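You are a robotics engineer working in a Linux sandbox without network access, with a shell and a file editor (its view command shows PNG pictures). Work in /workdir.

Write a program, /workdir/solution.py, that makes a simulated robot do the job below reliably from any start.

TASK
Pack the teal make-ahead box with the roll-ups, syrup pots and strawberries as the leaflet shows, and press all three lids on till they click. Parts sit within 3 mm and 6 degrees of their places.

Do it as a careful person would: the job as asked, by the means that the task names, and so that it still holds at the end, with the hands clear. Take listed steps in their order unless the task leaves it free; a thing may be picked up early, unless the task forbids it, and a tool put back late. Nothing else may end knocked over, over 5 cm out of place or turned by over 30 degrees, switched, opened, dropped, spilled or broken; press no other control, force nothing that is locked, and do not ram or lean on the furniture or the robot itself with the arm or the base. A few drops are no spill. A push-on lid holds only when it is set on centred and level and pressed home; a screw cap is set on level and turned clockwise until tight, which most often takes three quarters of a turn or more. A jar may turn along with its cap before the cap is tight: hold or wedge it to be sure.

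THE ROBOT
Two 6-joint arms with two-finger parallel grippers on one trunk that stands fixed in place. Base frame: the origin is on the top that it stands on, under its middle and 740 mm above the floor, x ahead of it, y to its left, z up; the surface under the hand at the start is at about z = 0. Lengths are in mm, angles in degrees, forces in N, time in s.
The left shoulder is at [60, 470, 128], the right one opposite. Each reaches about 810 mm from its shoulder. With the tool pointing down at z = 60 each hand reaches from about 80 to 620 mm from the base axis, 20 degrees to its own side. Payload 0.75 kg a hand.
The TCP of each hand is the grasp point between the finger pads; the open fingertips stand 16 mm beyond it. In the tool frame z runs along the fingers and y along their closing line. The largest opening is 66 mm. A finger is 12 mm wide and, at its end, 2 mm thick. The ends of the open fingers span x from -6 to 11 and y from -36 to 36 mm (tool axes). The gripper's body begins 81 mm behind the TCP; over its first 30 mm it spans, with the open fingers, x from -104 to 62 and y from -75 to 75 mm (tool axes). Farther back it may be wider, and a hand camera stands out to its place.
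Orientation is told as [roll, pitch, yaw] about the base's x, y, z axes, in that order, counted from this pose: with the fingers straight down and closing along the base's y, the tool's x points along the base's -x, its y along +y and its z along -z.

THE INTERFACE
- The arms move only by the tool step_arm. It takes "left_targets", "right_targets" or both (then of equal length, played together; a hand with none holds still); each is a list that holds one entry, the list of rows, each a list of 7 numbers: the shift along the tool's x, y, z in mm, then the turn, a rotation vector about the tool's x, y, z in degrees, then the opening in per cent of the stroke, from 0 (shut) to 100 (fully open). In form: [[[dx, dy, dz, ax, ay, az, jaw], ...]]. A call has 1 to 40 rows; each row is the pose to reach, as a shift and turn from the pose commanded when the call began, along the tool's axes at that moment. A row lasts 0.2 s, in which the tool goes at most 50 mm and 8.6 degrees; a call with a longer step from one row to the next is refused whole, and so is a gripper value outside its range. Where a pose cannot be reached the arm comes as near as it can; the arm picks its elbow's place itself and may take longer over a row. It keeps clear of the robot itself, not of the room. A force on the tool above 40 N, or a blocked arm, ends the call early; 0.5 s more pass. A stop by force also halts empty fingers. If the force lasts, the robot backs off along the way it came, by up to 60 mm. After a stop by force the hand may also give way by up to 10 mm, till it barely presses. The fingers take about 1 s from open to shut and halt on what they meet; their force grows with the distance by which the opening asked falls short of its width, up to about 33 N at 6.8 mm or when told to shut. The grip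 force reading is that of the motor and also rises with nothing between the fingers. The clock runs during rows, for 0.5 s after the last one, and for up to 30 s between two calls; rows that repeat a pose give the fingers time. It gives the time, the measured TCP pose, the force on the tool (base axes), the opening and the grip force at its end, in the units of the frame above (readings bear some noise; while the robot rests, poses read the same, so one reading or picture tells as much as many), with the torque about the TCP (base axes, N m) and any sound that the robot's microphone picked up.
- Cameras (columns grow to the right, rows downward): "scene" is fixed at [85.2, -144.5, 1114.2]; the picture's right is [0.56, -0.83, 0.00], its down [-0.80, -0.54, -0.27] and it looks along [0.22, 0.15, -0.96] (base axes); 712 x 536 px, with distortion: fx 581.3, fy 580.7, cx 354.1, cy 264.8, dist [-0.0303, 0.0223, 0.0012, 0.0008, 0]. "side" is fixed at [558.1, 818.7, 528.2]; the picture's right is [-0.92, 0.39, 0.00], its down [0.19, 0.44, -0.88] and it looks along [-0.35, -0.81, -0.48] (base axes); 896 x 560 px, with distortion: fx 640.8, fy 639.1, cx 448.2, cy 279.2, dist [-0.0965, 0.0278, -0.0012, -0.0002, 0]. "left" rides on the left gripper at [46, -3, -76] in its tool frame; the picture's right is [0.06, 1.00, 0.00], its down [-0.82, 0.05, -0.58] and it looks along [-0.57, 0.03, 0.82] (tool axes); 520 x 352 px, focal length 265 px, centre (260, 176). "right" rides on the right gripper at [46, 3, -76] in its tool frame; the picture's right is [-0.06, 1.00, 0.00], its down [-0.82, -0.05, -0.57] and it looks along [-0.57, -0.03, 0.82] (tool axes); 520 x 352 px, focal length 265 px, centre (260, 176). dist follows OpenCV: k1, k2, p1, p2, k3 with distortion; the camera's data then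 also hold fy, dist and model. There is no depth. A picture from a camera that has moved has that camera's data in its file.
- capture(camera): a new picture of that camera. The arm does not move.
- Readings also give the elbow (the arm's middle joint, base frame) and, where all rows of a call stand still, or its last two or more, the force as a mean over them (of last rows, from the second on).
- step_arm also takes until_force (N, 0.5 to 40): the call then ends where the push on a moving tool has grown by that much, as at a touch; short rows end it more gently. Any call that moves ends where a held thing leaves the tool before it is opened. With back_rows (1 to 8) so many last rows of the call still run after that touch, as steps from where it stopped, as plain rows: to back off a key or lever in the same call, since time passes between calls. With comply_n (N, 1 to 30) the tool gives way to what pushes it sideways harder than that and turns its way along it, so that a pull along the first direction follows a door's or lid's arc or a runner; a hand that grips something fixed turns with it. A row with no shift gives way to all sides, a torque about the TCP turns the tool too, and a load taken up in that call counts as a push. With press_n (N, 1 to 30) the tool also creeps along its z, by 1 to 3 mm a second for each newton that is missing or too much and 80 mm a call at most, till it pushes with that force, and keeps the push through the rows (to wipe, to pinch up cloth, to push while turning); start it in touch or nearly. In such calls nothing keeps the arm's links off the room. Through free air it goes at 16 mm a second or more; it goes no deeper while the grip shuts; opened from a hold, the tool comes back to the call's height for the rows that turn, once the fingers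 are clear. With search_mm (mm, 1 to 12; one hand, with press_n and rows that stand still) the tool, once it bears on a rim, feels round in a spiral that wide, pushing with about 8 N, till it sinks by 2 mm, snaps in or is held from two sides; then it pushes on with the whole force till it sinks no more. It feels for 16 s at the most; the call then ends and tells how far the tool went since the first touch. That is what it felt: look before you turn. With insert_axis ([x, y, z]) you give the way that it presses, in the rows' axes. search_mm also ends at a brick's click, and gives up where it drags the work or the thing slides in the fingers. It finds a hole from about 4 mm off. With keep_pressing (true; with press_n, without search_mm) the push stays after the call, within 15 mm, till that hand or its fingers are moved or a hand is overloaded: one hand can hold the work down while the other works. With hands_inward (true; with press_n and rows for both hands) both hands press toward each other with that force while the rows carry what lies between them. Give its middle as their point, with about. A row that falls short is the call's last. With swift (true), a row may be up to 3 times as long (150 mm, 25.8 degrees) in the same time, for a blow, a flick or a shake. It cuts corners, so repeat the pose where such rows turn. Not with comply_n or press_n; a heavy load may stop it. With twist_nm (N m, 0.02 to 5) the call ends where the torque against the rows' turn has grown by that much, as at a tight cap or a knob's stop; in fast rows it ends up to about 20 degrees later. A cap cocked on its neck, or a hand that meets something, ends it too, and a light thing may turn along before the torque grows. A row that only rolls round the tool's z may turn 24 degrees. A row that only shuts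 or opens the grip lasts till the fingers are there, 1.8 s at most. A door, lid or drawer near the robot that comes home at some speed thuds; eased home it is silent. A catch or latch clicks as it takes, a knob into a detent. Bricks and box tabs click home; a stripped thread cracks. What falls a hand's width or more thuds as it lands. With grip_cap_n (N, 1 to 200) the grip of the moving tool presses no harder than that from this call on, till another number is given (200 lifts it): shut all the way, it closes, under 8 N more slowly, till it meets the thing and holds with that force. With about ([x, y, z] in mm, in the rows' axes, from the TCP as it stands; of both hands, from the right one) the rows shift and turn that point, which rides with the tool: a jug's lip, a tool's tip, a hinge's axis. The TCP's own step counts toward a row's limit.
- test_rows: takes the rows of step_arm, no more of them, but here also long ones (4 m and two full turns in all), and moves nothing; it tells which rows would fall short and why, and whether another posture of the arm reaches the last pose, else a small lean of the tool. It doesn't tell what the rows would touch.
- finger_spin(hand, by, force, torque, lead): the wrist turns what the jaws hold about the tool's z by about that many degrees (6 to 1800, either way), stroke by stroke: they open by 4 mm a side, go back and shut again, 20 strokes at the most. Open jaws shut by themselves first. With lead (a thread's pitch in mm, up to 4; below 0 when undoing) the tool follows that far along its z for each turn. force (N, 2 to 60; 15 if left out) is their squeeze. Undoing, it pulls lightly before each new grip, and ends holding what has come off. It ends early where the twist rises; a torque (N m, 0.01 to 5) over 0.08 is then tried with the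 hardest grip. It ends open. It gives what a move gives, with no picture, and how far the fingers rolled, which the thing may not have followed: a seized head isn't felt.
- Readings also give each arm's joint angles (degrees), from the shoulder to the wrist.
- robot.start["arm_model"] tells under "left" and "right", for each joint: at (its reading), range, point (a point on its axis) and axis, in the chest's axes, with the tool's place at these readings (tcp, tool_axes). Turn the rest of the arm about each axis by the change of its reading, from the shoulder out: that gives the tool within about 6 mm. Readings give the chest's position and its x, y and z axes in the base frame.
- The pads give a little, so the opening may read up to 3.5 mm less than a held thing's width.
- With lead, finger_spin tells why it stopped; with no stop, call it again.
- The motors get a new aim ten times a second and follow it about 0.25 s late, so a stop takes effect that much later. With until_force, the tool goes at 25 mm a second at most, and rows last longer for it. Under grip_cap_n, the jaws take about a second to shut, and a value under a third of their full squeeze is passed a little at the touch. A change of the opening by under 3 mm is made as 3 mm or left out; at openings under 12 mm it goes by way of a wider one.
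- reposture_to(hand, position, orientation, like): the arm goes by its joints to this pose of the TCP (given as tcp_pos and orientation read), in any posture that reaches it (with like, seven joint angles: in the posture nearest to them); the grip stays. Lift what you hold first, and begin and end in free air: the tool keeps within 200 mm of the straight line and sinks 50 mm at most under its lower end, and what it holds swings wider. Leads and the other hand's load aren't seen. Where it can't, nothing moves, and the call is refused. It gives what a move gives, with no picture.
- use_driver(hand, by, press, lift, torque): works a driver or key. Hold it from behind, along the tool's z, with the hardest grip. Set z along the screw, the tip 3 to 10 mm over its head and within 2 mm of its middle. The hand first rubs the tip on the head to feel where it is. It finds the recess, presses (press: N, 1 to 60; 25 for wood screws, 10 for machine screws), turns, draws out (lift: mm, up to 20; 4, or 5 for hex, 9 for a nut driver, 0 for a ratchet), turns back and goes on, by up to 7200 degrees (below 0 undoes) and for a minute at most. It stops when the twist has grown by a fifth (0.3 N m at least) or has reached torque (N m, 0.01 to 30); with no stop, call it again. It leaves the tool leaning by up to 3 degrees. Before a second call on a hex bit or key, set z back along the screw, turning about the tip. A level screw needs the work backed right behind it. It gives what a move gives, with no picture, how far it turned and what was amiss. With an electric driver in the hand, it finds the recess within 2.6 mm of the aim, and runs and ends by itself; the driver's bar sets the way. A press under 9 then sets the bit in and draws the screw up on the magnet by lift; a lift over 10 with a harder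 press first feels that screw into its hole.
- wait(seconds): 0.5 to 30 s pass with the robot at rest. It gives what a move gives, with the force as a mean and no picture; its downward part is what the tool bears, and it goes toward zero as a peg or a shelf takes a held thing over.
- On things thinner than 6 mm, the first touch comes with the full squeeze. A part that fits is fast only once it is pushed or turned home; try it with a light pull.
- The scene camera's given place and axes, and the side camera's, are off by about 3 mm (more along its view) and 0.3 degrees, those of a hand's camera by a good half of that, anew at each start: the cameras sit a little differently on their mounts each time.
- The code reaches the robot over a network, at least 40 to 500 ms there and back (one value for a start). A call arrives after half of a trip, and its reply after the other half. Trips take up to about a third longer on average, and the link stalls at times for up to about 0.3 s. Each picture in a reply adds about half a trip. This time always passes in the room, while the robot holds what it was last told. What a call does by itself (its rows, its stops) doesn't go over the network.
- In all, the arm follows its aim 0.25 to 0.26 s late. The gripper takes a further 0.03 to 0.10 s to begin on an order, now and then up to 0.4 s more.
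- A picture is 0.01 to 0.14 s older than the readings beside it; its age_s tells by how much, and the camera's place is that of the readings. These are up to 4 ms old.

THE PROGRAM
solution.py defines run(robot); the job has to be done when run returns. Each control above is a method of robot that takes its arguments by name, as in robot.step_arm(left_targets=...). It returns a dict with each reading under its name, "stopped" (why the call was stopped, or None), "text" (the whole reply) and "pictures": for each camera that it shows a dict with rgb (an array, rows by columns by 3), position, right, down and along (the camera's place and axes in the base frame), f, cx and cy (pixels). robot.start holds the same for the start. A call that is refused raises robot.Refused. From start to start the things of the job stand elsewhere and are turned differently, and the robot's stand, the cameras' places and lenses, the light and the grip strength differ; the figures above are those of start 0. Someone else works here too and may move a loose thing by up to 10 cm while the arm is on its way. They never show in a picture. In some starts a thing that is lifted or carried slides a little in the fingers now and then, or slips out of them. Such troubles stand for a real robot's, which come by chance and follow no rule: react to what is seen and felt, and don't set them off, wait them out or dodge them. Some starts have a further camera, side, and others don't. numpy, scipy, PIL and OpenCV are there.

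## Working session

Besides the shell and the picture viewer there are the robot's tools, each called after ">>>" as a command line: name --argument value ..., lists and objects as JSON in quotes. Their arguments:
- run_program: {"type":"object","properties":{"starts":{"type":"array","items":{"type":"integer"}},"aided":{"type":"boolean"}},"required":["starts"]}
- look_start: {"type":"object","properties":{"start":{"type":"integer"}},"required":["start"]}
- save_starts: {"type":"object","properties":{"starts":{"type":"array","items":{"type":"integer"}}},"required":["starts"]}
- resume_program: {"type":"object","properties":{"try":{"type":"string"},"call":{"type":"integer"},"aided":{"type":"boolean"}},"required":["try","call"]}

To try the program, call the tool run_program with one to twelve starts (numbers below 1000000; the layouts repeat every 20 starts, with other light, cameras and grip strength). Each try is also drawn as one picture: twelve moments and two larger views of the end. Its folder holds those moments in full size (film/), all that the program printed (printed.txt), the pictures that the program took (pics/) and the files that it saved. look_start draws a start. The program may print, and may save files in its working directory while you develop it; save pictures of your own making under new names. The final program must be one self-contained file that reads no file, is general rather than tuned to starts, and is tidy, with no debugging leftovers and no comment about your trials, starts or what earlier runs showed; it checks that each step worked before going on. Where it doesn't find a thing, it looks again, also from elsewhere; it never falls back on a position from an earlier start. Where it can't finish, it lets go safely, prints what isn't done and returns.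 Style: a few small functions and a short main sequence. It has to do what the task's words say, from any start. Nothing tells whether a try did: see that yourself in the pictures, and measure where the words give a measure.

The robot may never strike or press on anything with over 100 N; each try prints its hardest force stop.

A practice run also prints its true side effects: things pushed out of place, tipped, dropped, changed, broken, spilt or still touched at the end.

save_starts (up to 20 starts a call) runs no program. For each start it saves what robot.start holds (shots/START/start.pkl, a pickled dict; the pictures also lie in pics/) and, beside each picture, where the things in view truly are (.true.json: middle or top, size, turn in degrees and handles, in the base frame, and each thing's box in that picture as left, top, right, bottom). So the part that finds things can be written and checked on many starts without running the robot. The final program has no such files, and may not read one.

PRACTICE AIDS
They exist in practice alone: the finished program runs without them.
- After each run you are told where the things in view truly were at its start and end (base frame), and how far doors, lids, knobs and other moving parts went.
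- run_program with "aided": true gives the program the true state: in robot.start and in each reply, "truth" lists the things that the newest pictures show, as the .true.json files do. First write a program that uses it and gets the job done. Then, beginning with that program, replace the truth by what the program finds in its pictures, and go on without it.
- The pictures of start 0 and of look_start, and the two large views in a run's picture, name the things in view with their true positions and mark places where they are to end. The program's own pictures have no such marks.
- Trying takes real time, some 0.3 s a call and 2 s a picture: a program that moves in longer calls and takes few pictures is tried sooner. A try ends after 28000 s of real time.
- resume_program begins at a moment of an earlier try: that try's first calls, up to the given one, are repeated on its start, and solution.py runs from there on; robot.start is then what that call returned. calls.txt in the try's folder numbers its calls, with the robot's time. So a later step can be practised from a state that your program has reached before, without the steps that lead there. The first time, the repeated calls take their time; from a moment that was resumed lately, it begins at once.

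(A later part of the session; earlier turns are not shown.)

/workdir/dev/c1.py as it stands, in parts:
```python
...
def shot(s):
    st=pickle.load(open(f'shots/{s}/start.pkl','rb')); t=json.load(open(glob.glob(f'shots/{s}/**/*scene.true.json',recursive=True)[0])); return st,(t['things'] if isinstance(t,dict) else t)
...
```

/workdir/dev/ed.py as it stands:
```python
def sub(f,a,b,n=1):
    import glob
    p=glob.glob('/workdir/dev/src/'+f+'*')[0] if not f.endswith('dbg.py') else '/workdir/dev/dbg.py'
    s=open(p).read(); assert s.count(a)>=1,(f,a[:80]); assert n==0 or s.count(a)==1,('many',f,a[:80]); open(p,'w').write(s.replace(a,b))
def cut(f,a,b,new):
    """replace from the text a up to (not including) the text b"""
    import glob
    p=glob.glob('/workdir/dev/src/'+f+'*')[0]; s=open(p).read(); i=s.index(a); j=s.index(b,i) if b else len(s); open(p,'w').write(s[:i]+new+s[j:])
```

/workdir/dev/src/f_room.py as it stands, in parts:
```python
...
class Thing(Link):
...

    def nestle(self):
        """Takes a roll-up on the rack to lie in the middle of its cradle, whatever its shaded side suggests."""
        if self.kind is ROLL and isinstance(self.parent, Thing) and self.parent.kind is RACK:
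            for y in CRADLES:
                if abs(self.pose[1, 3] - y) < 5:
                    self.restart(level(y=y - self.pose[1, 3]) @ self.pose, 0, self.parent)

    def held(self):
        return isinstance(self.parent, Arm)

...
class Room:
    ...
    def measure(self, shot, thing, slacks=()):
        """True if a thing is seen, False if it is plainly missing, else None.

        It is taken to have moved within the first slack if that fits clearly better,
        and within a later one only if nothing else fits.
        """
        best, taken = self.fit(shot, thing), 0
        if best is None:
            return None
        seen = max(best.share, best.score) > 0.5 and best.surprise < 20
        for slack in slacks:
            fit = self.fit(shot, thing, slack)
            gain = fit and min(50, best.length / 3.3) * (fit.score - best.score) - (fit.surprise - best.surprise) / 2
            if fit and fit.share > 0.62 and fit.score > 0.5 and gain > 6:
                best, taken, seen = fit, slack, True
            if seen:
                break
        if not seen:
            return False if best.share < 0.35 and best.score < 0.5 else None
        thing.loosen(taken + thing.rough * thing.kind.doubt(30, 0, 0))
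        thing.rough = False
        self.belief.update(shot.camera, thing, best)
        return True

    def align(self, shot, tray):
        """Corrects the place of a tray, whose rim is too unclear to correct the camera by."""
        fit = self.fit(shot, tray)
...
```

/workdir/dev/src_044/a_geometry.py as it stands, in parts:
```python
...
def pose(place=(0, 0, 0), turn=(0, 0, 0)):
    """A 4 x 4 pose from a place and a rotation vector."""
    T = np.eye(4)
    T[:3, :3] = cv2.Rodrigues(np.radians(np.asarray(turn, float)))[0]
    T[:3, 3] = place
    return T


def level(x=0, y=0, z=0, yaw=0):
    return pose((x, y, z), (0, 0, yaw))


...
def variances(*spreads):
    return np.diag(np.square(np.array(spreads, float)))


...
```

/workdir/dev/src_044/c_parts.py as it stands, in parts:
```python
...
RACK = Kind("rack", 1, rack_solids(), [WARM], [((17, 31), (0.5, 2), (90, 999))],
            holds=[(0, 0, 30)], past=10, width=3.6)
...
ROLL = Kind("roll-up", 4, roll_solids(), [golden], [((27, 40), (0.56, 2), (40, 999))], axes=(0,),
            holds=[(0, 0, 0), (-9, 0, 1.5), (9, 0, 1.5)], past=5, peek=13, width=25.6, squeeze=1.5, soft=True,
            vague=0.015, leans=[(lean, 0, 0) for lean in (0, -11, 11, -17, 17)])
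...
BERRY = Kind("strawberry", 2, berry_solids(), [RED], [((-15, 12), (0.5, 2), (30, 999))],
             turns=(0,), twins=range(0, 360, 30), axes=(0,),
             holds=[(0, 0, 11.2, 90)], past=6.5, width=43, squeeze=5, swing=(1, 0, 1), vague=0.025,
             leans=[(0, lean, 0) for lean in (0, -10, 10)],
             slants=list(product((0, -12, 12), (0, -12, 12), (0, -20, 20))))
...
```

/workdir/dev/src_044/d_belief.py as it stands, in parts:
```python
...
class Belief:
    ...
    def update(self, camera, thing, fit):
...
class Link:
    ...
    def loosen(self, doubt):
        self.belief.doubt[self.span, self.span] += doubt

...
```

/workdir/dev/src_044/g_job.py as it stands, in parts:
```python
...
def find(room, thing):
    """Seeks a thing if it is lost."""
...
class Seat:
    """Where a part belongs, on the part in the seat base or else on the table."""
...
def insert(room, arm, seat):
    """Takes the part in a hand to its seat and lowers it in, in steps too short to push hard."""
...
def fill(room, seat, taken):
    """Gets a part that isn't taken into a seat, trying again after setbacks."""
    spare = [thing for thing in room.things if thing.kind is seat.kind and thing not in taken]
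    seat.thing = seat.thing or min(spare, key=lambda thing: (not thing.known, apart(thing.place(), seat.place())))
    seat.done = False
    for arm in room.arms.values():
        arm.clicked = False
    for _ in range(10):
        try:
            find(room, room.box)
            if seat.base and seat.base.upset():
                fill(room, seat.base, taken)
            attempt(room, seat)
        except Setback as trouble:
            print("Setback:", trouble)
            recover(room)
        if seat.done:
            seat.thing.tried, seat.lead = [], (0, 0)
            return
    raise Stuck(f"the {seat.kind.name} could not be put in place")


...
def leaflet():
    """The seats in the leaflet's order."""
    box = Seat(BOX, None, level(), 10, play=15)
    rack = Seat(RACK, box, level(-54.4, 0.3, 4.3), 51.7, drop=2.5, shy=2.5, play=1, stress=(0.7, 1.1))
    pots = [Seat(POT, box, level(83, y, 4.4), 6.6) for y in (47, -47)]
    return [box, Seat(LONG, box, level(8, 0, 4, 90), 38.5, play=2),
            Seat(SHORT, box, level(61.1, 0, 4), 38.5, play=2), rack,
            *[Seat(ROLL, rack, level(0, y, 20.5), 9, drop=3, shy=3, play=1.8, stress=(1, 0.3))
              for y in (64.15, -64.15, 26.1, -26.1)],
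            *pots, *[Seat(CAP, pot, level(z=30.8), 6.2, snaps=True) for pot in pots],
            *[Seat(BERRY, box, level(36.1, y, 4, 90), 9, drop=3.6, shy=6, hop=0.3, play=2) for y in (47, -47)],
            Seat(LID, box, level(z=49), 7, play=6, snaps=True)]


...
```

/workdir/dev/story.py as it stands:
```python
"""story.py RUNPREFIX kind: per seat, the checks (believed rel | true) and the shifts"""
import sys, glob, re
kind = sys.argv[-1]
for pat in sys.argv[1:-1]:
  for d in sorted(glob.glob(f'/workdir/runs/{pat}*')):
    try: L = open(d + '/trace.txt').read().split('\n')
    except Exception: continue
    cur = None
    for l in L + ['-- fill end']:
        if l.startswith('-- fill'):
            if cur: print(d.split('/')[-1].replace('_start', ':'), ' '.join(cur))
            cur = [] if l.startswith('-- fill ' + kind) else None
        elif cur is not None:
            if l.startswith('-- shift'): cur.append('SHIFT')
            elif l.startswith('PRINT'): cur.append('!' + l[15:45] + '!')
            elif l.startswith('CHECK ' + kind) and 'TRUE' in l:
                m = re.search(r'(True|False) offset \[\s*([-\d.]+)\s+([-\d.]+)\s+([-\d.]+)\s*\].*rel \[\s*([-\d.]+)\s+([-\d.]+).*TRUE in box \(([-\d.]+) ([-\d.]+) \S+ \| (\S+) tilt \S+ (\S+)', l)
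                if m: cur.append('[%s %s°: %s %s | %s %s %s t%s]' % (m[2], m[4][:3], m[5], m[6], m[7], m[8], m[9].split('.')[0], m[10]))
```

```bash
cd /workdir && python3 - <<'E'
import sys; sys.path.insert(0,'/workdir/dev')
from ed import *
cut('f_', '    def nestle(self):', '    def held(self):', '''    def nestle(self):
        """Takes what lies on the rack to lie within its cradle, whatever its shaded side suggests."""
        miss = min(self.pose[1, 3] - np.array(CRADLES), key=abs)
        if isinstance(self.parent, Thing) and self.parent.kind is RACK and abs(miss) < 5:
            excess = miss - np.clip(miss, -0.7, 0.7)
            self.pose = level(y=-excess) @ self.pose
            self.loosen(variances(0, excess, 0, 0, 0, 0))

''')
sub('f_', '''        self.belief.update(shot.camera, thing, best)
        return True

    def align''', '''        self.belief.update(shot.camera, thing, best)
        thing.nestle()
        return True

    def align''')
sub('g_', '''            *[Seat(ROLL, rack, level(0, y, 20.5), 9, drop=3, shy=3, play=1.8, stress=(1, 0.3))
              for y in (64.15, -64.15, 26.1, -26.1)],
''', '''            *[Seat(ROLL, rack, level(0, y, 20.5), 9, drop=3, shy=3, play=2, stress=(1, 0.5)) for y in CRADLES],
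''')
sub('g_', '''            *[Seat(BERRY, box, level(36.1, y, 4, 90), 9, drop=3.6, shy=6, hop=0.3, play=2) for y in (47, -47)],
''', '''            *[Seat(BERRY, box, level(36.1, 47 * s, 4, 90), 9, drop=3.6, shy=6, hop=0.3, play=2, lead=(0.7 * s, 0.4))
              for s in (1, -1)],
''')
sub('g_', 'for _ in range(10):\n        try:\n            find(room, room.box)', 'for _ in range(14):\n        try:\n            find(room, room.box)')
E
cat dev/ed.py; grep -n "def nestle" -B3 -A12 dev/src/f_room.py; dev/mk.sh
```

```text
def sub(f,a,b,n=1):
    import glob
    p=glob.glob('/workdir/dev/src/'+f+'*')[0] if not f.endswith('dbg.py') else '/workdir/dev/dbg.py'
    s=open(p).read(); assert s.count(a)>=1,(f,a[:80]); assert n==0 or s.count(a)==1,('many',f,a[:80]); open(p,'w').write(s.replace(a,b))
def cut(f,a,b,new):
    """replace from the text a up to (not including) the text b"""
    import glob
    p=glob.glob('/workdir/dev/src/'+f+'*')[0]; s=open(p).read(); i=s.index(a); j=s.index(b,i) if b else len(s); open(p,'w').write(s[:i]+new+s[j:])
58-        self.tried = []
59-        self.slacks = [pinch @ variances(slide, 0.3, 5.5, *np.multiply(kind.swing, k)) @ pinch.T for k in (1, 3)]
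60-
61:    def nestle(self):
62-        """Takes what lies on the rack to lie within its cradle, whatever its shaded side suggests."""
63-        miss = min(self.pose[1, 3] - np.array(CRADLES), key=abs)
64-        if isinstance(self.parent, Thing) and self.parent.kind is RACK and abs(miss) < 5:
65-            excess = miss - np.clip(miss, -0.7, 0.7)
66-            self.pose = level(y=-excess) @ self.pose
67-            self.loosen(variances(0, excess, 0, 0, 0, 0))
68-
69-    def held(self):
70-        return isinstance(self.parent, Arm)
71-
72-    def bears(self):
73-        return any(link.parent is self for link in self.belief.links)
```

>>> run_program --starts '[106,88,101,116,118,119,120,121,122,123,124,125]' --aided true

```text
start 106: the program ran to its end; ended at 989 s after 555 calls; force stops 0; side effects: none; picture: runs/045_start106/film.png
truly, at the start (base frame, mm): make-ahead box middle [367.0, -14.0, 28.0], turned -90.0 degrees; long divider middle [113.0, -264.0, 23.0], turned -69.0 degrees; short divider middle [243.0, -225.0, 27.0], turned -90.0 degrees; roll-up rack middle [391.0, 386.0, 24.0], turned -86.0 degrees; french toast roll-up middle [475.0, 236.0, 22.0], turned -86.0 degrees; french toast roll-up middle [419.0, 232.0, 22.0], turned -86.0 degrees; french toast roll-up middle [363.0, 229.0, 22.0], turned -86.0 degrees; french toast roll-up middle [307.0, 225.0, 22.0], turned -86.0 degrees; syrup pot middle [240.0, 407.0, 21.0], turned -86.0 degrees; garnish strawberry middle [242.0, 256.0, 21.0], turned -86.0 degrees; syrup pot middle [264.0, 330.0, 21.0], turned -148.0 degrees; garnish strawberry middle [247.0, 182.0, 21.0], turned -86.0 degrees; syrup pot lid middle [245.0, -345.0, 9.0], turned -90.0 degrees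; syrup pot lid middle [272.0, -441.0, 9.0], turned -143.0 degrees; make-ahead box lid middle [415.0, -315.0, 18.0], turned -90.0 degrees; roll-up tray middle [352.0, 298.0, 9.0], turned -86.0 degrees
truly, at the end (base frame, mm): make-ahead box middle [196.0, 8.0, 28.0], turned -89.0 degrees; long divider middle [196.0, 0.0, 27.0], turned -179.0 degrees; short divider middle [198.0, -52.0, 27.0], turned -88.0 degrees; roll-up rack middle [194.0, 64.0, 24.0], turned -89.0 degrees; french toast roll-up middle [219.0, 64.0, 21.0], turned -89.0 degrees; french toast roll-up middle [168.0, 63.0, 21.0], turned -89.0 degrees; french toast roll-up middle [258.0, 63.0, 21.0], turned -88.0 degrees; french toast roll-up middle [130.0, 63.0, 21.0], turned -88.0 degrees; syrup pot middle [152.0, -76.0, 21.0], turned -146.0 degrees; garnish strawberry middle [151.0, -29.0, 20.0], turned 2.0 degrees; syrup pot middle [246.0, -73.0, 21.0], turned -132.0 degrees; garnish strawberry middle [245.0, -27.0, 20.0], turned 1.0 degrees; syrup pot lid middle [246.0, -73.0, 35.0], turned -44.0 degrees; syrup pot lid middle [152.0, -76.0, 35.0], turned -80.0 degrees; make-ahead box lid middle [196.0, 8.0, 63.0], turned -88.0 degrees; box lid tray middle [365.0, -315.0, 8.0], turned -90.0 degrees
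The box is packed and its three lids have clicked.

start 88: the program ran to its end; ended at 1292 s after 604 calls; force stops 0; side effects: none; picture: runs/045_start88/film.png
truly, at the start (base frame, mm): make-ahead box middle [363.0, -12.0, 28.0], turned -23.0 degrees; long divider middle [283.0, -260.0, 27.0], turned -90.0 degrees; short divider middle [243.0, -225.0, 27.0], turned -90.0 degrees; roll-up rack middle [410.0, 380.0, 24.0], turned -90.0 degrees; french toast roll-up middle [484.0, 225.0, 22.0], turned -90.0 degrees; french toast roll-up middle [428.0, 225.0, 22.0], turned -90.0 degrees; french toast roll-up middle [372.0, 225.0, 22.0], turned -90.0 degrees; french toast roll-up middle [316.0, 225.0, 22.0], turned -90.0 degrees; syrup pot middle [260.0, 410.0, 21.0], turned -90.0 degrees; garnish strawberry middle [253.0, 260.0, 21.0], turned -90.0 degrees; syrup pot middle [260.0, 335.0, 21.0], turned -90.0 degrees; garnish strawberry middle [253.0, 185.0, 21.0], turned -90.0 degrees; syrup pot lid middle [53.0, -272.0, 5.0], turned 47.0 degrees; syrup pot lid middle [255.0, -425.0, 9.0], turned -90.0 degrees; make-ahead box lid middle [415.0, -315.0, 18.0], turned -90.0 degrees; roll-up tray middle [365.0, 295.0, 9.0], turned -90.0 degrees
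truly, at the end (base frame, mm): make-ahead box middle [188.0, 8.0, 28.0], turned -89.0 degrees; long divider middle [188.0, 0.0, 27.0], turned 1.0 degrees; short divider middle [189.0, -52.0, 27.0], turned -88.0 degrees; roll-up rack middle [187.0, 63.0, 24.0], turned -89.0 degrees; french toast roll-up middle [213.0, 62.0, 21.0], turned 91.0 degrees; french toast roll-up middle [160.0, 62.0, 21.0], turned -89.0 degrees; french toast roll-up middle [250.0, 65.0, 21.0], turned -89.0 degrees; french toast roll-up middle [122.0, 61.0, 21.0], turned -89.0 degrees; syrup pot middle [143.0, -75.0, 21.0], turned -149.0 degrees; garnish strawberry middle [142.0, -29.0, 20.0], turned 0.0 degrees; syrup pot middle [237.0, -74.0, 21.0], turned -88.0 degrees; garnish strawberry middle [237.0, -28.0, 20.0], turned 0.0 degrees; syrup pot lid middle [238.0, -74.0, 36.0], turned 66.0 degrees; syrup pot lid middle [143.0, -75.0, 35.0], turned -29.0 degrees; make-ahead box lid middle [188.0, 8.0, 62.0], turned -89.0 degrees; box lid tray middle [365.0, -315.0, 8.0], turned -90.0 degrees
Setback: the box is not where it was
Setback: stopped in row 6 (left hand): the held thing left the tool; the commanded pose is now the measured one
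The box is packed and its three lids have clicked.

start 101: the program ran to its end; ended at 1176 s after 561 calls; force stops 0; side effects: none; picture: runs/045_start101/film.png
truly, at the start (base frame, mm): make-ahead box middle [362.0, -19.0, 28.0], turned -93.0 degrees; long divider middle [130.0, -268.0, 23.0], turned -130.0 degrees; short divider middle [243.0, -225.0, 27.0], turned -90.0 degrees; roll-up rack middle [410.0, 380.0, 24.0], turned -90.0 degrees; french toast roll-up middle [484.0, 225.0, 22.0], turned -90.0 degrees; french toast roll-up middle [428.0, 225.0, 22.0], turned -90.0 degrees; french toast roll-up middle [372.0, 225.0, 22.0], turned -90.0 degrees; french toast roll-up middle [316.0, 225.0, 22.0], turned -90.0 degrees; syrup pot middle [240.0, 425.0, 21.0], turned 82.0 degrees; garnish strawberry middle [253.0, 260.0, 21.0], turned -90.0 degrees; syrup pot middle [260.0, 335.0, 21.0], turned -90.0 degrees; garnish strawberry middle [253.0, 185.0, 21.0], turned -90.0 degrees; syrup pot lid middle [245.0, -345.0, 9.0], turned -90.0 degrees; syrup pot lid middle [261.0, -447.0, 9.0], turned 12.0 degrees; make-ahead box lid middle [415.0, -315.0, 18.0], turned -90.0 degrees; roll-up tray middle [365.0, 295.0, 9.0], turned -90.0 degrees
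truly, at the end (base frame, mm): make-ahead box middle [194.0, 10.0, 28.0], turned -90.0 degrees; long divider middle [194.0, 2.0, 27.0], turned -180.0 degrees; short divider middle [194.0, -49.0, 27.0], turned -90.0 degrees; roll-up rack middle [194.0, 65.0, 24.0], turned -90.0 degrees; french toast roll-up middle [221.0, 64.0, 21.0], turned 90.0 degrees; french toast roll-up middle [169.0, 64.0, 21.0], turned -90.0 degrees; french toast roll-up middle [259.0, 65.0, 21.0], turned -90.0 degrees; french toast roll-up middle [129.0, 65.0, 21.0], turned -90.0 degrees; syrup pot middle [147.0, -73.0, 21.0], turned 8.0 degrees; garnish strawberry middle [148.0, -26.0, 20.0], turned 1.0 degrees; syrup pot middle [242.0, -72.0, 21.0], turned -74.0 degrees; garnish strawberry middle [240.0, -26.0, 20.0], turned 0.0 degrees; syrup pot lid middle [242.0, -72.0, 36.0], turned -44.0 degrees; syrup pot lid middle [147.0, -73.0, 35.0], turned 43.0 degrees; make-ahead box lid middle [194.0, 10.0, 63.0], turned -90.0 degrees; box lid tray middle [365.0, -315.0, 8.0], turned -90.0 degrees
The box is packed and its three lids have clicked.

start 116: the program ran to its end; ended at 962 s after 557 calls; force stops 0; side effects: none; picture: runs/045_start116/film.png
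truly, at the start (base frame, mm): make-ahead box middle [338.0, 88.0, 28.0], turned -96.0 degrees; long divider middle [283.0, -160.0, 27.0], turned -90.0 degrees; short divider middle [243.0, -125.0, 27.0], turned -90.0 degrees; roll-up rack middle [410.0, 480.0, 24.0], turned -90.0 degrees; french toast roll-up middle [484.0, 325.0, 22.0], turned -90.0 degrees; french toast roll-up middle [428.0, 325.0, 22.0], turned -90.0 degrees; french toast roll-up middle [372.0, 325.0, 22.0], turned -90.0 degrees; french toast roll-up middle [316.0, 325.0, 22.0], turned -90.0 degrees; syrup pot middle [281.0, 517.0, 21.0], turned -117.0 degrees; garnish strawberry middle [253.0, 360.0, 21.0], turned -90.0 degrees; syrup pot middle [260.0, 435.0, 21.0], turned -90.0 degrees; garnish strawberry middle [253.0, 285.0, 21.0], turned -90.0 degrees; syrup pot lid middle [75.0, -299.0, 5.0], turned -66.0 degrees; syrup pot lid middle [247.0, -334.0, 9.0], turned -33.0 degrees; make-ahead box lid middle [415.0, -215.0, 18.0], turned -90.0 degrees; box lid tray middle [365.0, -215.0, 8.0], turned -90.0 degrees
truly, at the end (base frame, mm): make-ahead box middle [196.0, 83.0, 28.0], turned -89.0 degrees; long divider middle [196.0, 75.0, 27.0], turned -179.0 degrees; short divider middle [198.0, 23.0, 27.0], turned -89.0 degrees; roll-up rack middle [196.0, 138.0, 24.0], turned -89.0 degrees; french toast roll-up middle [221.0, 138.0, 21.0], turned -89.0 degrees; french toast roll-up middle [169.0, 138.0, 21.0], turned -89.0 degrees; french toast roll-up middle [259.0, 139.0, 21.0], turned -89.0 degrees; french toast roll-up middle [131.0, 137.0, 21.0], turned -89.0 degrees; syrup pot middle [151.0, 0.0, 21.0], turned 139.0 degrees; garnish strawberry middle [151.0, 46.0, 20.0], turned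 1.0 degrees; syrup pot middle [245.0, 1.0, 21.0], turned -149.0 degrees; garnish strawberry middle [243.0, 47.0, 20.0], turned 0.0 degrees; syrup pot lid middle [151.0, 0.0, 35.0], turned -110.0 degrees; syrup pot lid middle [245.0, 1.0, 35.0], turned -3.0 degrees; make-ahead box lid middle [196.0, 83.0, 62.0], turned -89.0 degrees; roll-up tray middle [365.0, 395.0, 9.0], turned -90.0 degrees
The box is packed and its three lids have clicked.

start 118: the program ran to its end; ended at 1056 s after 618 calls; force stops 0; side effects: none; picture: runs/045_start118/film.png
truly, at the start (base frame, mm): make-ahead box middle [339.0, 92.0, 28.0], turned 7.0 degrees; long divider middle [162.0, -201.0, 23.0], turned -113.0 degrees; short divider middle [243.0, -125.0, 27.0], turned -90.0 degrees; roll-up rack middle [410.0, 480.0, 24.0], turned -90.0 degrees; french toast roll-up middle [484.0, 325.0, 22.0], turned -90.0 degrees; french toast roll-up middle [428.0, 325.0, 22.0], turned -90.0 degrees; french toast roll-up middle [372.0, 325.0, 22.0], turned -90.0 degrees; french toast roll-up middle [316.0, 325.0, 22.0], turned -90.0 degrees; syrup pot middle [260.0, 510.0, 21.0], turned -90.0 degrees; garnish strawberry middle [253.0, 360.0, 21.0], turned -90.0 degrees; syrup pot middle [260.0, 435.0, 21.0], turned -90.0 degrees; garnish strawberry middle [253.0, 285.0, 21.0], turned -90.0 degrees; syrup pot lid middle [245.0, -245.0, 9.0], turned -90.0 degrees; syrup pot lid middle [255.0, -325.0, 9.0], turned -90.0 degrees; make-ahead box lid middle [415.0, -215.0, 18.0], turned -90.0 degrees; roll-up tray middle [365.0, 395.0, 9.0], turned -90.0 degrees
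truly, at the end (base frame, mm): make-ahead box middle [193.0, 80.0, 28.0], turned -90.0 degrees; long divider middle [192.0, 72.0, 27.0], turned 0.0 degrees; short divider middle [192.0, 19.0, 27.0], turned -90.0 degrees; roll-up rack middle [192.0, 134.0, 24.0], turned -90.0 degrees; french toast roll-up middle [217.0, 133.0, 21.0], turned -90.0 degrees; french toast roll-up middle [165.0, 134.0, 21.0], turned -90.0 degrees; french toast roll-up middle [256.0, 135.0, 21.0], turned -90.0 degrees; french toast roll-up middle [128.0, 135.0, 21.0], turned -90.0 degrees; syrup pot middle [146.0, -3.0, 21.0], turned 164.0 degrees; garnish strawberry middle [146.0, 44.0, 20.0], turned -1.0 degrees; syrup pot middle [239.0, -3.0, 21.0], turned -150.0 degrees; garnish strawberry middle [237.0, 45.0, 20.0], turned 13.0 degrees; syrup pot lid middle [239.0, -3.0, 35.0], turned -96.0 degrees; syrup pot lid middle [146.0, -3.0, 35.0], turned -45.0 degrees; make-ahead box lid middle [193.0, 80.0, 63.0], turned -90.0 degrees; roll-up tray middle [365.0, 395.0, 9.0], turned -90.0 degrees
The box is packed and its three lids have clicked.

start 119: the program ran to its end; ended at 952 s after 579 calls; force stops 0; side effects: none; picture: runs/045_start119/film.png
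truly, at the start (base frame, mm): make-ahead box middle [299.0, -30.0, 28.0], turned 4.0 degrees; long divider middle [283.0, -260.0, 27.0], turned -90.0 degrees; short divider middle [243.0, -225.0, 27.0], turned -90.0 degrees; roll-up rack middle [410.0, 380.0, 24.0], turned -90.0 degrees; french toast roll-up middle [484.0, 225.0, 22.0], turned -90.0 degrees; french toast roll-up middle [428.0, 225.0, 22.0], turned -90.0 degrees; french toast roll-up middle [372.0, 225.0, 22.0], turned -90.0 degrees; french toast roll-up middle [316.0, 225.0, 22.0], turned -90.0 degrees; syrup pot middle [260.0, 410.0, 21.0], turned -90.0 degrees; garnish strawberry middle [253.0, 260.0, 21.0], turned -90.0 degrees; syrup pot middle [260.0, 335.0, 21.0], turned -90.0 degrees; garnish strawberry middle [253.0, 185.0, 21.0], turned -90.0 degrees; syrup pot lid middle [94.0, -338.0, 5.0], turned -48.0 degrees; syrup pot lid middle [255.0, -425.0, 9.0], turned -90.0 degrees; make-ahead box lid middle [415.0, -315.0, 18.0], turned -90.0 degrees; roll-up tray middle [365.0, 295.0, 9.0], turned -90.0 degrees
truly, at the end (base frame, mm): make-ahead box middle [191.0, -2.0, 28.0], turned -90.0 degrees; long divider middle [191.0, -10.0, 27.0], turned 180.0 degrees; short divider middle [191.0, -62.0, 27.0], turned -90.0 degrees; roll-up rack middle [191.0, 53.0, 24.0], turned -90.0 degrees; french toast roll-up middle [217.0, 51.0, 21.0], turned 90.0 degrees; french toast roll-up middle [164.0, 52.0, 21.0], turned -90.0 degrees; french toast roll-up middle [255.0, 53.0, 21.0], turned -90.0 degrees; french toast roll-up middle [126.0, 53.0, 21.0], turned -90.0 degrees; syrup pot middle [144.0, -85.0, 21.0], turned -136.0 degrees; garnish strawberry middle [146.0, -38.0, 20.0], turned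 1.0 degrees; syrup pot middle [238.0, -85.0, 21.0], turned -75.0 degrees; garnish strawberry middle [237.0, -40.0, 20.0], turned -1.0 degrees; syrup pot lid middle [238.0, -85.0, 36.0], turned 13.0 degrees; syrup pot lid middle [144.0, -84.0, 36.0], turned -31.0 degrees; make-ahead box lid middle [191.0, -2.0, 62.0], turned -90.0 degrees; box lid tray middle [365.0, -315.0, 8.0], turned -90.0 degrees
Setback: the box is not where it was
The box is packed and its three lids have clicked.

start 120: the program ran to its end; ended at 1150 s after 607 calls; force stops 0; side effects: none; picture: runs/045_start120/film.png
truly, at the start (base frame, mm): make-ahead box middle [344.0, -11.0, 28.0], turned -83.0 degrees; long divider middle [283.0, -260.0, 27.0], turned -90.0 degrees; short divider middle [243.0, -225.0, 27.0], turned -90.0 degrees; roll-up rack middle [395.0, 359.0, 24.0], turned 87.0 degrees; french toast roll-up middle [484.0, 225.0, 22.0], turned -90.0 degrees; french toast roll-up middle [428.0, 225.0, 22.0], turned -90.0 degrees; french toast roll-up middle [372.0, 225.0, 22.0], turned -90.0 degrees; french toast roll-up middle [316.0, 225.0, 22.0], turned -90.0 degrees; syrup pot middle [260.0, 410.0, 21.0], turned -90.0 degrees; garnish strawberry middle [253.0, 260.0, 21.0], turned -90.0 degrees; syrup pot middle [260.0, 335.0, 21.0], turned -90.0 degrees; garnish strawberry middle [253.0, 185.0, 21.0], turned -90.0 degrees; syrup pot lid middle [132.0, -285.0, 5.0], turned 85.0 degrees; syrup pot lid middle [264.0, -447.0, 9.0], turned -79.0 degrees; make-ahead box lid middle [415.0, -315.0, 18.0], turned -90.0 degrees; roll-up tray middle [365.0, 295.0, 9.0], turned -90.0 degrees
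truly, at the end (base frame, mm): make-ahead box middle [190.0, -17.0, 28.0], turned -94.0 degrees; long divider middle [190.0, -26.0, 27.0], turned -4.0 degrees; short divider middle [187.0, -78.0, 27.0], turned -93.0 degrees; roll-up rack middle [193.0, 39.0, 24.0], turned 87.0 degrees; french toast roll-up middle [219.0, 36.0, 21.0], turned 87.0 degrees; french toast roll-up middle [166.0, 41.0, 21.0], turned -93.0 degrees; french toast roll-up middle [257.0, 38.0, 21.0], turned -93.0 degrees; french toast roll-up middle [128.0, 44.0, 21.0], turned -93.0 degrees; syrup pot middle [138.0, -97.0, 21.0], turned -155.0 degrees; garnish strawberry middle [253.0, 260.0, 21.0], turned -90.0 degrees; syrup pot middle [232.0, -104.0, 21.0], turned -94.0 degrees; garnish strawberry middle [242.0, -51.0, 15.0], turned -139.0 degrees; syrup pot lid middle [232.0, -104.0, 36.0], turned 120.0 degrees; syrup pot lid middle [138.0, -96.0, 36.0], turned -39.0 degrees; make-ahead box lid middle [415.0, -315.0, 18.0], turned -90.0 degrees; box lid tray middle [365.0, -315.0, 8.0], turned -90.0 degrees
Setback: stopped in row 16 (left hand): the held thing left the tool; the commanded pose is now the measured one
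Setback: stopped in row 8 (left hand): the force on the tool changed by as much as was asked; the commanded pose now lies on the row's line, as far along as the tool got
Setback: stopped in row 5 (left hand): the force on the tool changed by as much as was asked; the commanded pose now lies on the row's line, as far along as the tool got
Setback: stopped in row 8 (left hand): the force on the tool changed by as much as was asked; the commanded pose now lies on the row's line, as far along as the tool got
Setback: stopped in row 8 (left hand): the force on the tool changed by as much as was asked; the commanded pose now lies on the row's line, as far along as the tool got
Setback: stopped in row 6 (left hand): the force on the tool changed by as much as was asked; the commanded pose now lies on the row's line, as far along as the tool got
Setback: stopped in row 4 (left hand): the held thing left the tool; the commanded pose is now the measured one
Setback: the fingers do not get round the strawberry
Setback: the fingers do not get round the strawberry
Setback: stopped in row 9 (left hand): the force on the tool changed by as much as was asked; the commanded pose now lies on the row's line, as far along as the tool got
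Setback: stopped in row 9 (left hand): the force on the tool changed by as much as was asked; the commanded pose now lies on the row's line, as far along as the tool got
Setback: the fingers do not get round the strawberry
Setback: stopped in row 7 (left hand): the force on the tool changed by as much as was asked; the commanded pose now lies on the row's line, as far along as the tool got
Setback: the strawberry is not between the fingers
Stopped: the strawberry could not be put in place
Not done: strawberry, strawberry, box lid

start 121: the program ran to its end; ended at 1147 s after 571 calls; force stops 0; side effects: none; picture: runs/045_start121/film.png
truly, at the start (base frame, mm): make-ahead box middle [362.0, -19.0, 28.0], turned -93.0 degrees; long divider middle [130.0, -268.0, 23.0], turned -130.0 degrees; short divider middle [243.0, -225.0, 27.0], turned -90.0 degrees; roll-up rack middle [410.0, 380.0, 24.0], turned -90.0 degrees; french toast roll-up middle [484.0, 225.0, 22.0], turned -90.0 degrees; french toast roll-up middle [428.0, 225.0, 22.0], turned -90.0 degrees; french toast roll-up middle [372.0, 225.0, 22.0], turned -90.0 degrees; french toast roll-up middle [316.0, 225.0, 22.0], turned -90.0 degrees; syrup pot middle [240.0, 425.0, 21.0], turned 82.0 degrees; garnish strawberry middle [253.0, 260.0, 21.0], turned -90.0 degrees; syrup pot middle [260.0, 335.0, 21.0], turned -90.0 degrees; garnish strawberry middle [253.0, 185.0, 21.0], turned -90.0 degrees; syrup pot lid middle [245.0, -345.0, 9.0], turned -90.0 degrees; syrup pot lid middle [261.0, -447.0, 9.0], turned 12.0 degrees; make-ahead box lid middle [415.0, -315.0, 18.0], turned -90.0 degrees; roll-up tray middle [365.0, 295.0, 9.0], turned -90.0 degrees
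truly, at the end (base frame, mm): make-ahead box middle [195.0, 7.0, 28.0], turned -90.0 degrees; long divider middle [195.0, 0.0, 27.0], turned 180.0 degrees; short divider middle [195.0, -52.0, 27.0], turned -90.0 degrees; roll-up rack middle [195.0, 62.0, 24.0], turned -90.0 degrees; french toast roll-up middle [222.0, 62.0, 21.0], turned 90.0 degrees; french toast roll-up middle [170.0, 62.0, 21.0], turned -90.0 degrees; french toast roll-up middle [260.0, 63.0, 21.0], turned -90.0 degrees; french toast roll-up middle [131.0, 62.0, 21.0], turned -90.0 degrees; syrup pot middle [148.0, -75.0, 21.0], turned 7.0 degrees; garnish strawberry middle [149.0, -29.0, 20.0], turned -1.0 degrees; syrup pot middle [242.0, -75.0, 21.0], turned -76.0 degrees; garnish strawberry middle [241.0, -28.0, 20.0], turned 0.0 degrees; syrup pot lid middle [242.0, -75.0, 35.0], turned -45.0 degrees; syrup pot lid middle [148.0, -75.0, 35.0], turned 42.0 degrees; make-ahead box lid middle [195.0, 8.0, 63.0], turned -90.0 degrees; box lid tray middle [365.0, -315.0, 8.0], turned -90.0 degrees
The box is packed and its three lids have clicked.

start 122: the program ran to its end; ended at 1009 s after 541 calls; force stops 0; side effects: none; picture: runs/045_start122/film.png
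truly, at the start (base frame, mm): make-ahead box middle [314.0, 85.0, 28.0], turned -93.0 degrees; long divider middle [283.0, -160.0, 27.0], turned -90.0 degrees; short divider middle [243.0, -125.0, 27.0], turned -90.0 degrees; roll-up rack middle [400.0, 489.0, 24.0], turned -90.0 degrees; french toast roll-up middle [474.0, 334.0, 22.0], turned -90.0 degrees; french toast roll-up middle [418.0, 334.0, 22.0], turned -90.0 degrees; french toast roll-up middle [362.0, 334.0, 22.0], turned -90.0 degrees; french toast roll-up middle [306.0, 334.0, 22.0], turned -90.0 degrees; syrup pot middle [250.0, 519.0, 21.0], turned -90.0 degrees; garnish strawberry middle [244.0, 369.0, 21.0], turned -90.0 degrees; syrup pot middle [266.0, 442.0, 21.0], turned -26.0 degrees; garnish strawberry middle [244.0, 294.0, 21.0], turned -90.0 degrees; syrup pot lid middle [104.0, -283.0, 5.0], turned -76.0 degrees; syrup pot lid middle [255.0, -325.0, 9.0], turned -90.0 degrees; make-ahead box lid middle [411.0, -180.0, 18.0], turned 89.0 degrees; roll-up tray middle [356.0, 404.0, 9.0], turned -90.0 degrees
truly, at the end (base frame, mm): make-ahead box middle [185.0, 78.0, 28.0], turned -89.0 degrees; long divider middle [185.0, 70.0, 27.0], turned -180.0 degrees; short divider middle [185.0, 17.0, 27.0], turned -89.0 degrees; roll-up rack middle [185.0, 133.0, 24.0], turned -89.0 degrees; french toast roll-up middle [210.0, 133.0, 21.0], turned -89.0 degrees; french toast roll-up middle [159.0, 132.0, 21.0], turned -89.0 degrees; french toast roll-up middle [249.0, 134.0, 21.0], turned -89.0 degrees; french toast roll-up middle [120.0, 132.0, 21.0], turned -89.0 degrees; syrup pot middle [139.0, -5.0, 21.0], turned 166.0 degrees; garnish strawberry middle [139.0, 42.0, 20.0], turned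 0.0 degrees; syrup pot middle [233.0, -5.0, 21.0], turned -86.0 degrees; garnish strawberry middle [232.0, 43.0, 20.0], turned 0.0 degrees; syrup pot lid middle [233.0, -5.0, 36.0], turned -31.0 degrees; syrup pot lid middle [139.0, -5.0, 36.0], turned -44.0 degrees; make-ahead box lid middle [185.0, 78.0, 63.0], turned 91.0 degrees; roll-up tray middle [356.0, 404.0, 9.0], turned -90.0 degrees
The box is packed and its three lids have clicked.

start 123: the program ran to its end; ended at 1157 s after 569 calls; force stops 0; side effects: none; picture: runs/045_start123/film.png
truly, at the start (base frame, mm): make-ahead box middle [363.0, -5.0, 28.0], turned -92.0 degrees; long divider middle [283.0, -260.0, 27.0], turned -90.0 degrees; short divider middle [243.0, -225.0, 27.0], turned -90.0 degrees; roll-up rack middle [410.0, 380.0, 24.0], turned -90.0 degrees; french toast roll-up middle [484.0, 225.0, 22.0], turned -90.0 degrees; french toast roll-up middle [428.0, 225.0, 22.0], turned -90.0 degrees; french toast roll-up middle [372.0, 225.0, 22.0], turned -90.0 degrees; french toast roll-up middle [316.0, 225.0, 22.0], turned -90.0 degrees; syrup pot middle [239.0, 432.0, 21.0], turned -100.0 degrees; garnish strawberry middle [253.0, 260.0, 21.0], turned -90.0 degrees; syrup pot middle [260.0, 335.0, 21.0], turned -90.0 degrees; garnish strawberry middle [253.0, 185.0, 21.0], turned -90.0 degrees; syrup pot lid middle [139.0, -303.0, 5.0], turned 36.0 degrees; syrup pot lid middle [255.0, -425.0, 9.0], turned -90.0 degrees; make-ahead box lid middle [415.0, -315.0, 18.0], turned -90.0 degrees; roll-up tray middle [365.0, 295.0, 9.0], turned -90.0 degrees
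truly, at the end (base frame, mm): make-ahead box middle [192.0, 5.0, 28.0], turned -90.0 degrees; long divider middle [193.0, -2.0, 27.0], turned 0.0 degrees; short divider middle [193.0, -56.0, 27.0], turned -90.0 degrees; roll-up rack middle [193.0, 60.0, 24.0], turned -90.0 degrees; french toast roll-up middle [219.0, 58.0, 21.0], turned 90.0 degrees; french toast roll-up middle [167.0, 59.0, 21.0], turned -90.0 degrees; french toast roll-up middle [258.0, 58.0, 21.0], turned -91.0 degrees; french toast roll-up middle [128.0, 60.0, 21.0], turned -90.0 degrees; syrup pot middle [145.0, -77.0, 21.0], turned -175.0 degrees; garnish strawberry middle [146.0, -31.0, 20.0], turned 0.0 degrees; syrup pot middle [240.0, -78.0, 21.0], turned -75.0 degrees; garnish strawberry middle [239.0, -32.0, 20.0], turned 0.0 degrees; syrup pot lid middle [241.0, -78.0, 36.0], turned 98.0 degrees; syrup pot lid middle [145.0, -77.0, 35.0], turned -35.0 degrees; make-ahead box lid middle [192.0, 5.0, 63.0], turned -90.0 degrees; box lid tray middle [365.0, -315.0, 8.0], turned -90.0 degrees
Setback: stopped in row 7 (left hand): the held thing left the tool; the commanded pose is now the measured one
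The box is packed and its three lids have clicked.

start 124: the program ran to its end; ended at 1055 s after 546 calls; force stops 0; side effects: none; picture: runs/045_start124/film.png
truly, at the start (base frame, mm): make-ahead box middle [337.0, -18.0, 28.0], turned -92.0 degrees; long divider middle [283.0, -260.0, 27.0], turned -90.0 degrees; short divider middle [243.0, -225.0, 27.0], turned -90.0 degrees; roll-up rack middle [399.0, 349.0, 25.0], turned -87.0 degrees; french toast roll-up middle [484.0, 225.0, 22.0], turned -90.0 degrees; french toast roll-up middle [428.0, 225.0, 22.0], turned -90.0 degrees; french toast roll-up middle [372.0, 225.0, 22.0], turned -90.0 degrees; french toast roll-up middle [316.0, 225.0, 22.0], turned -90.0 degrees; syrup pot middle [269.0, 432.0, 21.0], turned 171.0 degrees; garnish strawberry middle [253.0, 260.0, 21.0], turned -90.0 degrees; syrup pot middle [260.0, 335.0, 21.0], turned -90.0 degrees; garnish strawberry middle [253.0, 185.0, 21.0], turned -90.0 degrees; syrup pot lid middle [110.0, -269.0, 5.0], turned -92.0 degrees; syrup pot lid middle [255.0, -425.0, 9.0], turned -90.0 degrees; make-ahead box lid middle [415.0, -315.0, 18.0], turned -90.0 degrees; roll-up tray middle [365.0, 295.0, 9.0], turned -90.0 degrees
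truly, at the end (base frame, mm): make-ahead box middle [190.0, 3.0, 28.0], turned -90.0 degrees; long divider middle [189.0, -5.0, 27.0], turned 0.0 degrees; short divider middle [190.0, -57.0, 27.0], turned -90.0 degrees; roll-up rack middle [189.0, 58.0, 24.0], turned -90.0 degrees; french toast roll-up middle [214.0, 58.0, 21.0], turned -90.0 degrees; french toast roll-up middle [164.0, 57.0, 21.0], turned -90.0 degrees; french toast roll-up middle [254.0, 58.0, 21.0], turned -90.0 degrees; french toast roll-up middle [124.0, 58.0, 21.0], turned -90.0 degrees; syrup pot middle [143.0, -79.0, 21.0], turned 97.0 degrees; garnish strawberry middle [144.0, -32.0, 20.0], turned 3.0 degrees; syrup pot middle [236.0, -79.0, 21.0], turned -89.0 degrees; garnish strawberry middle [236.0, -33.0, 20.0], turned 1.0 degrees; syrup pot lid middle [236.0, -79.0, 36.0], turned -47.0 degrees; syrup pot lid middle [143.0, -79.0, 35.0], turned -29.0 degrees; make-ahead box lid middle [190.0, 3.0, 63.0], turned -90.0 degrees; box lid tray middle [365.0, -315.0, 8.0], turned -90.0 degrees
The box is packed and its three lids have clicked.

start 125: the program ran to its end; ended at 965 s after 554 calls; force stops 0; side effects: none; picture: runs/045_start125/film.png
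truly, at the start (base frame, mm): make-ahead box middle [294.0, -12.0, 28.0], turned -5.0 degrees; long divider middle [283.0, -260.0, 27.0], turned -90.0 degrees; short divider middle [243.0, -225.0, 27.0], turned -90.0 degrees; roll-up rack middle [410.0, 380.0, 24.0], turned -90.0 degrees; french toast roll-up middle [485.0, 254.0, 22.0], turned 108.0 degrees; french toast roll-up middle [430.0, 225.0, 22.0], turned -90.0 degrees; french toast roll-up middle [374.0, 225.0, 22.0], turned -90.0 degrees; french toast roll-up middle [318.0, 225.0, 22.0], turned -90.0 degrees; syrup pot middle [260.0, 410.0, 21.0], turned -90.0 degrees; garnish strawberry middle [253.0, 260.0, 21.0], turned -90.0 degrees; syrup pot middle [260.0, 335.0, 21.0], turned -90.0 degrees; garnish strawberry middle [253.0, 185.0, 21.0], turned -90.0 degrees; syrup pot lid middle [112.0, -308.0, 5.0], turned -100.0 degrees; syrup pot lid middle [255.0, -425.0, 9.0], turned -90.0 degrees; make-ahead box lid middle [415.0, -315.0, 18.0], turned -90.0 degrees; roll-up tray middle [365.0, 295.0, 9.0], turned -90.0 degrees
truly, at the end (base frame, mm): make-ahead box middle [197.0, 8.0, 28.0], turned -89.0 degrees; long divider middle [197.0, 0.0, 27.0], turned 1.0 degrees; short divider middle [198.0, -53.0, 27.0], turned -89.0 degrees; roll-up rack middle [197.0, 63.0, 24.0], turned -89.0 degrees; french toast roll-up middle [223.0, 62.0, 21.0], turned 91.0 degrees; french toast roll-up middle [172.0, 62.0, 21.0], turned -89.0 degrees; french toast roll-up middle [262.0, 63.0, 21.0], turned -89.0 degrees; french toast roll-up middle [132.0, 61.0, 21.0], turned -89.0 degrees; syrup pot middle [152.0, -75.0, 21.0], turned -149.0 degrees; garnish strawberry middle [151.0, -28.0, 20.0], turned 1.0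 degrees; syrup pot middle [246.0, -75.0, 21.0], turned -75.0 degrees; garnish strawberry middle [244.0, -29.0, 20.0], turned 0.0 degrees; syrup pot lid middle [246.0, -74.0, 36.0], turned -33.0 degrees; syrup pot lid middle [153.0, -75.0, 36.0], turned -29.0 degrees; make-ahead box lid middle [197.0, 8.0, 63.0], turned -89.0 degrees; box lid tray middle [365.0, -315.0, 8.0], turned -90.0 degrees
Setback: the roll-up is not between the fingers
The box is packed and its three lids have clicked.
```

```bash
cd /workdir; python3 dev/score.py 045; python3 dev/story.py 045 strawberry | grep -v "^[^ ]* \[[^]]*\]$"; python3 dev/story.py 045 roll-up | grep SHIFT; python3 dev/final.py 045 | tail -11
```

```text
045_start101  divid: 0.0 divid: 1.7 rack: 0.7 roll-: 0.9 1.1 1.1 1.1 pot: 0.2 1.0 lid: 1.3 0.2 straw: 1.0 1.0 lid: 1.0
045_start106  divid: 0.1 divid: 1.2 rack: 2.0 roll-: 2.5 1.5 1.3 2.0 pot: 1.6 1.8 lid: 1.8 1.6 straw: 1.7 1.4 lid: 1.0
045_start116  divid: 1.0 divid: 0.7 rack: 2.0 roll-: 1.3 2.2 1.6 0.8 pot: 0.8 1.1 lid: 0.8 1.1 straw: 1.6 0.7 lid: 2.0
045_start118  divid: 1.0 divid: 1.0 rack: 1.0 roll-: 2.5 1.9 1.3 1.1 pot: 0.2 1.0 lid: 1.0 0.2 straw: 0.1 3.2/13°! lid: 1.4
045_start119  divid: 1.0 divid: 0.7 rack: 1.2 roll-: 0.3 1.1 0.7 1.9 pot: 0.8 0.8 lid: 0.2 0.8 straw: 1.0 1.3 lid: 0.0
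045_start120  divid: 0.1 divid: 0.7 rack: 2.9! roll-: 1.2 2.4 5.8! 2.7! pot: 0.4 0.6 lid: 1.5 1.1 straw: 304.4/-89°! 9.7/45°! lid: 382.0!
045_start121  divid: 1.0 divid: 1.7 rack: 0.7 roll-: 1.1 1.3 1.9 0.7 pot: 0.8 0.8 lid: 0.8 0.8 straw: 1.0 1.0 lid: 1.0
045_start122  divid: 0.1 divid: 1.1 rack: 1.2 roll-: 0.3 1.1 1.0 0.8 pot: 0.8 1.1 lid: 1.1 0.8 straw: 1.0 0.7 lid: 2.0
045_start123  divid: 1.4 divid: 1.0 rack: 1.2 roll-: 1.6 1.1 2.3 0.7 pot: 0.8 1.0 lid: 2.0 0.8 straw: 1.0 0.9 lid: 1.0
045_start124  divid: 1.0 divid: 0.7 rack: 1.2 roll-: 2.2 0.3 0.7 2.0 pot: 0.8 1.3 lid: 1.3 0.8 straw: 1.5 1.0 lid: 1.0
045_start125  divid: 0.1 divid: 0.3 rack: 1.2 roll-: 1.1 2.1 1.9 0.2 pot: 0.8 1.2 lid: 0.6 1.7 straw: 1.0 1.8 lid: 1.4
045_start88  divid: 1.0 divid: 1.7 rack: 1.3 roll-: 0.8 1.0 2.9! 0.9 pot: 0.8 1.1 lid: 1.8 0.8 straw: 0.4 0.5 lid: 1.0
045:118 [5.18 8.0°: -1.4 5. | 30.0 44.0 94 t29] SHIFT [0.38 1.2°: -0.2 -0.3 | 35.0 45.0 104 t29]
045:120 !stopped in row 16 (left hand):! [13.12 138°: 9.7 8.9 | 28.0 62.0 -46 t110] !stopped in row 8 (left hand): ! [13.27 131°: 12.5 4.5 | 29.0 62.0 -49 t111] !stopped in row 5 (left hand): ! [13.4 130°: 12.5 4.7 | 29.0 61.0 -49 t111] !stopped in row 8 (left hand): ! [13.11 126°: 11.6 6.1 | 30.0 58.0 -55 t118] !stopped in row 8 (left hand): ! [12.5 155°: 6.3 10.8 | 30.0 58.0 -55 t119] !stopped in row 6 (left hand): ! [10.7 146°: 7.3 7.8 | 30.0 57.0 -54 t120] !stopped in row 4 (left hand): ! [7.12 131°: 3.2 6.4 | 30.0 54.0 -45 t127] !the fingers do not get round t! [7.27 131°: 3.1 6.6 | 31.0 55.0 -45 t128] !the fingers do not get round t! [9.33 133°: 7.6 5.4 | 31.0 54.0 -45 t128] !stopped in row 9 (left hand): ! [9.17 132°: 7.5 5.3 | 31.0 54.0 -46 t128] !stopped in row 9 (left hand): ! [7.92 131°: 3.1 7.3 | 30.1 54.5 -45 t128] !the fingers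 do not get round t! [7.61 133°: 6.5 4. | 30.1 54.5 -45 t128] !stopped in row 7 (left hand): ! [7.38 131°: 2.8 6.8 | 31.1 53.6 -46 t128] !the strawberry is not between ! !the strawberry could not be pu! ! strawberry, strawberry, box l!
('rack', (-54.3, 0)) 11 true [-0.77  0.05] [0.46 0.61] believed [-1.08  0.19] [0.39 0.56] diff sd [0.26 0.35] max 1.8
('roll-up', (-54.3, 64.15)) 11 true [-0.45  0.21] [0.96 1.12] believed [-1.04  0.84] [0.9  0.65] diff sd [0.47 0.9 ] max 2.2
('roll-up', (-54.3, -64.15)) 11 true [-0.74 -0.57] [0.75 0.53] believed [-1.25 -0.36] [0.59 0.55] diff sd [0.31 0.31] max 2.6
('roll-up', (-54.3, 26.1)) 11 true [ 0.07 -0.24] [0.98 1.07] believed [-0.34  0.08] [0.85 0.9 ] diff sd [0.34 0.45] max 2.4
('roll-up', (-54.3, -26.1)) 11 true [-0.27  0.23] [0.72 1.25] believed [-0.7   0.33] [0.6  1.07] diff sd [0.4 0.5] max 2.1
('syrup pot', (82.8, 47)) 11 true [-0.1  0.2] [0.59 0.6 ] believed [-0.17  0.59] [0.39 0.39] diff sd [0.49 0.33] max 1.1
('syrup pot', (82.8, -47)) 11 true [-0.59  0.03] [0.31 0.38] believed [-0.53  0.19] [0.41 0.38] diff sd [0.45 0.31] max 1.0
('strawberry', (36.1, 47)) 11 true [ 0.09 -0.65] [0.74 1.03] believed [ 0.45 -0.56] [0.58 0.7 ] diff sd [0.62 0.93] max 3.2
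('strawberry', (36.1, -47)) 11 true [-0.28  0.8 ] [0.61 0.43] believed [-0.28  1.04] [0.54 0.4 ] diff sd [0.45 0.42] max 1.7
('long divider', (8, 0)) 11 true [-0.36  0.  ] [0.28 0.45] believed [-0.5   0.27] [0.16 0.44] diff sd [0.26 0.26] max 1.0
('short divider', (60.7, 0)) 11 true [-0.44 -0.12] [0.73 0.34] believed [0.08 0.08] [0.87 0.36] diff sd [0.3  0.22] max 1.7
```

```bash
cd /workdir && awk '/-- fill strawberry/{f=1} f' runs/045_start118/trace.txt | grep -o "^LOOK [0-9]* #[0-9]*\|^-- .*\|^CHECK.*" | head -70 | cut -c1-170
```

```text
-- fill strawberry
-- approach strawberry left
LOOK 189 #493
LOOK 190 #495
CHECK strawberry False offset [245.53   1.37  87.92] tries 0 rel [  9.9 245.3   1.4   0.    0.  -87.9]
-- grasp strawberry left
LOOK 191 #498
LOOK 192 #502
-- insert strawberry left
-- carry strawberry left
LOOK 193 #505
LOOK 194 #506
LOOK 195 #509
LOOK 196 #510
LOOK 197 #513
LOOK 198 #514
-- let_go strawberry box left
-- approach strawberry left
LOOK 199 #521
LOOK 200 #523
LOOK 201 #524
CHECK strawberry False offset [5.18 0.35 8.01] tries 1 rel [-1.4  5.   0.2 -0.1 -0.3 -8. ] TRUE in box (30.0 44.0 4.3 | 94.0 tilt 0.0) 29
-- shift strawberry left
-- grasp strawberry left
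LOOK 202 #527
LOOK 203 #531
LOOK 204 #532
-- let_go strawberry box left
-- approach strawberry left
LOOK 205 #537
LOOK 206 #539
LOOK 207 #540
CHECK strawberry True offset [0.38 0.62 1.29] tries 2 rel [-0.2 -0.3  0.4 -0.1 -0.5  1.2] TRUE in box (35.0 45.0 4.3 | 104.0 tilt 0.0) 29
-- fill strawberry
-- approach strawberry left
LOOK 208 #543
LOOK 209 #545
CHECK strawberry False offset [335.68   0.56  88.89] tries 0 rel [103.2 319.4   0.5   0.1   0.  -88.9]
-- grasp strawberry left
LOOK 210 #548
LOOK 211 #552
-- insert strawberry left
-- carry strawberry left
LOOK 212 #555
LOOK 213 #556
LOOK 214 #559
LOOK 215 #560
LOOK 216 #563
LOOK 217 #564
-- let_go strawberry box left
-- approach strawberry left
LOOK 218 #571
LOOK 219 #573
LOOK 220 #574
CHECK strawberry True offset [1.03 0.63 0.36] tries 1 rel [ 1.   0.1  0.5  0.1  0.3 -0.2] TRUE in box (36.0 -47.0 4.3 | 89.0 tilt 0.0) 0
LOOK 221 #577
LOOK 222 #580
-- fill box lid
-- approach box lid right
LOOK 223 #583
LOOK 224 #585
CHECK box lid False offset [369.78 -44.53   0.19] tries 0 rel [ 294.8  223.3  -44.6   -0.1   -0.  -179.8]
-- grasp box lid right
LOOK 225 #588
LOOK 226 #592
-- insert box lid right
-- carry box lid right
LOOK 227 #595
LOOK 228 #596
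LOOK 229 #598
```

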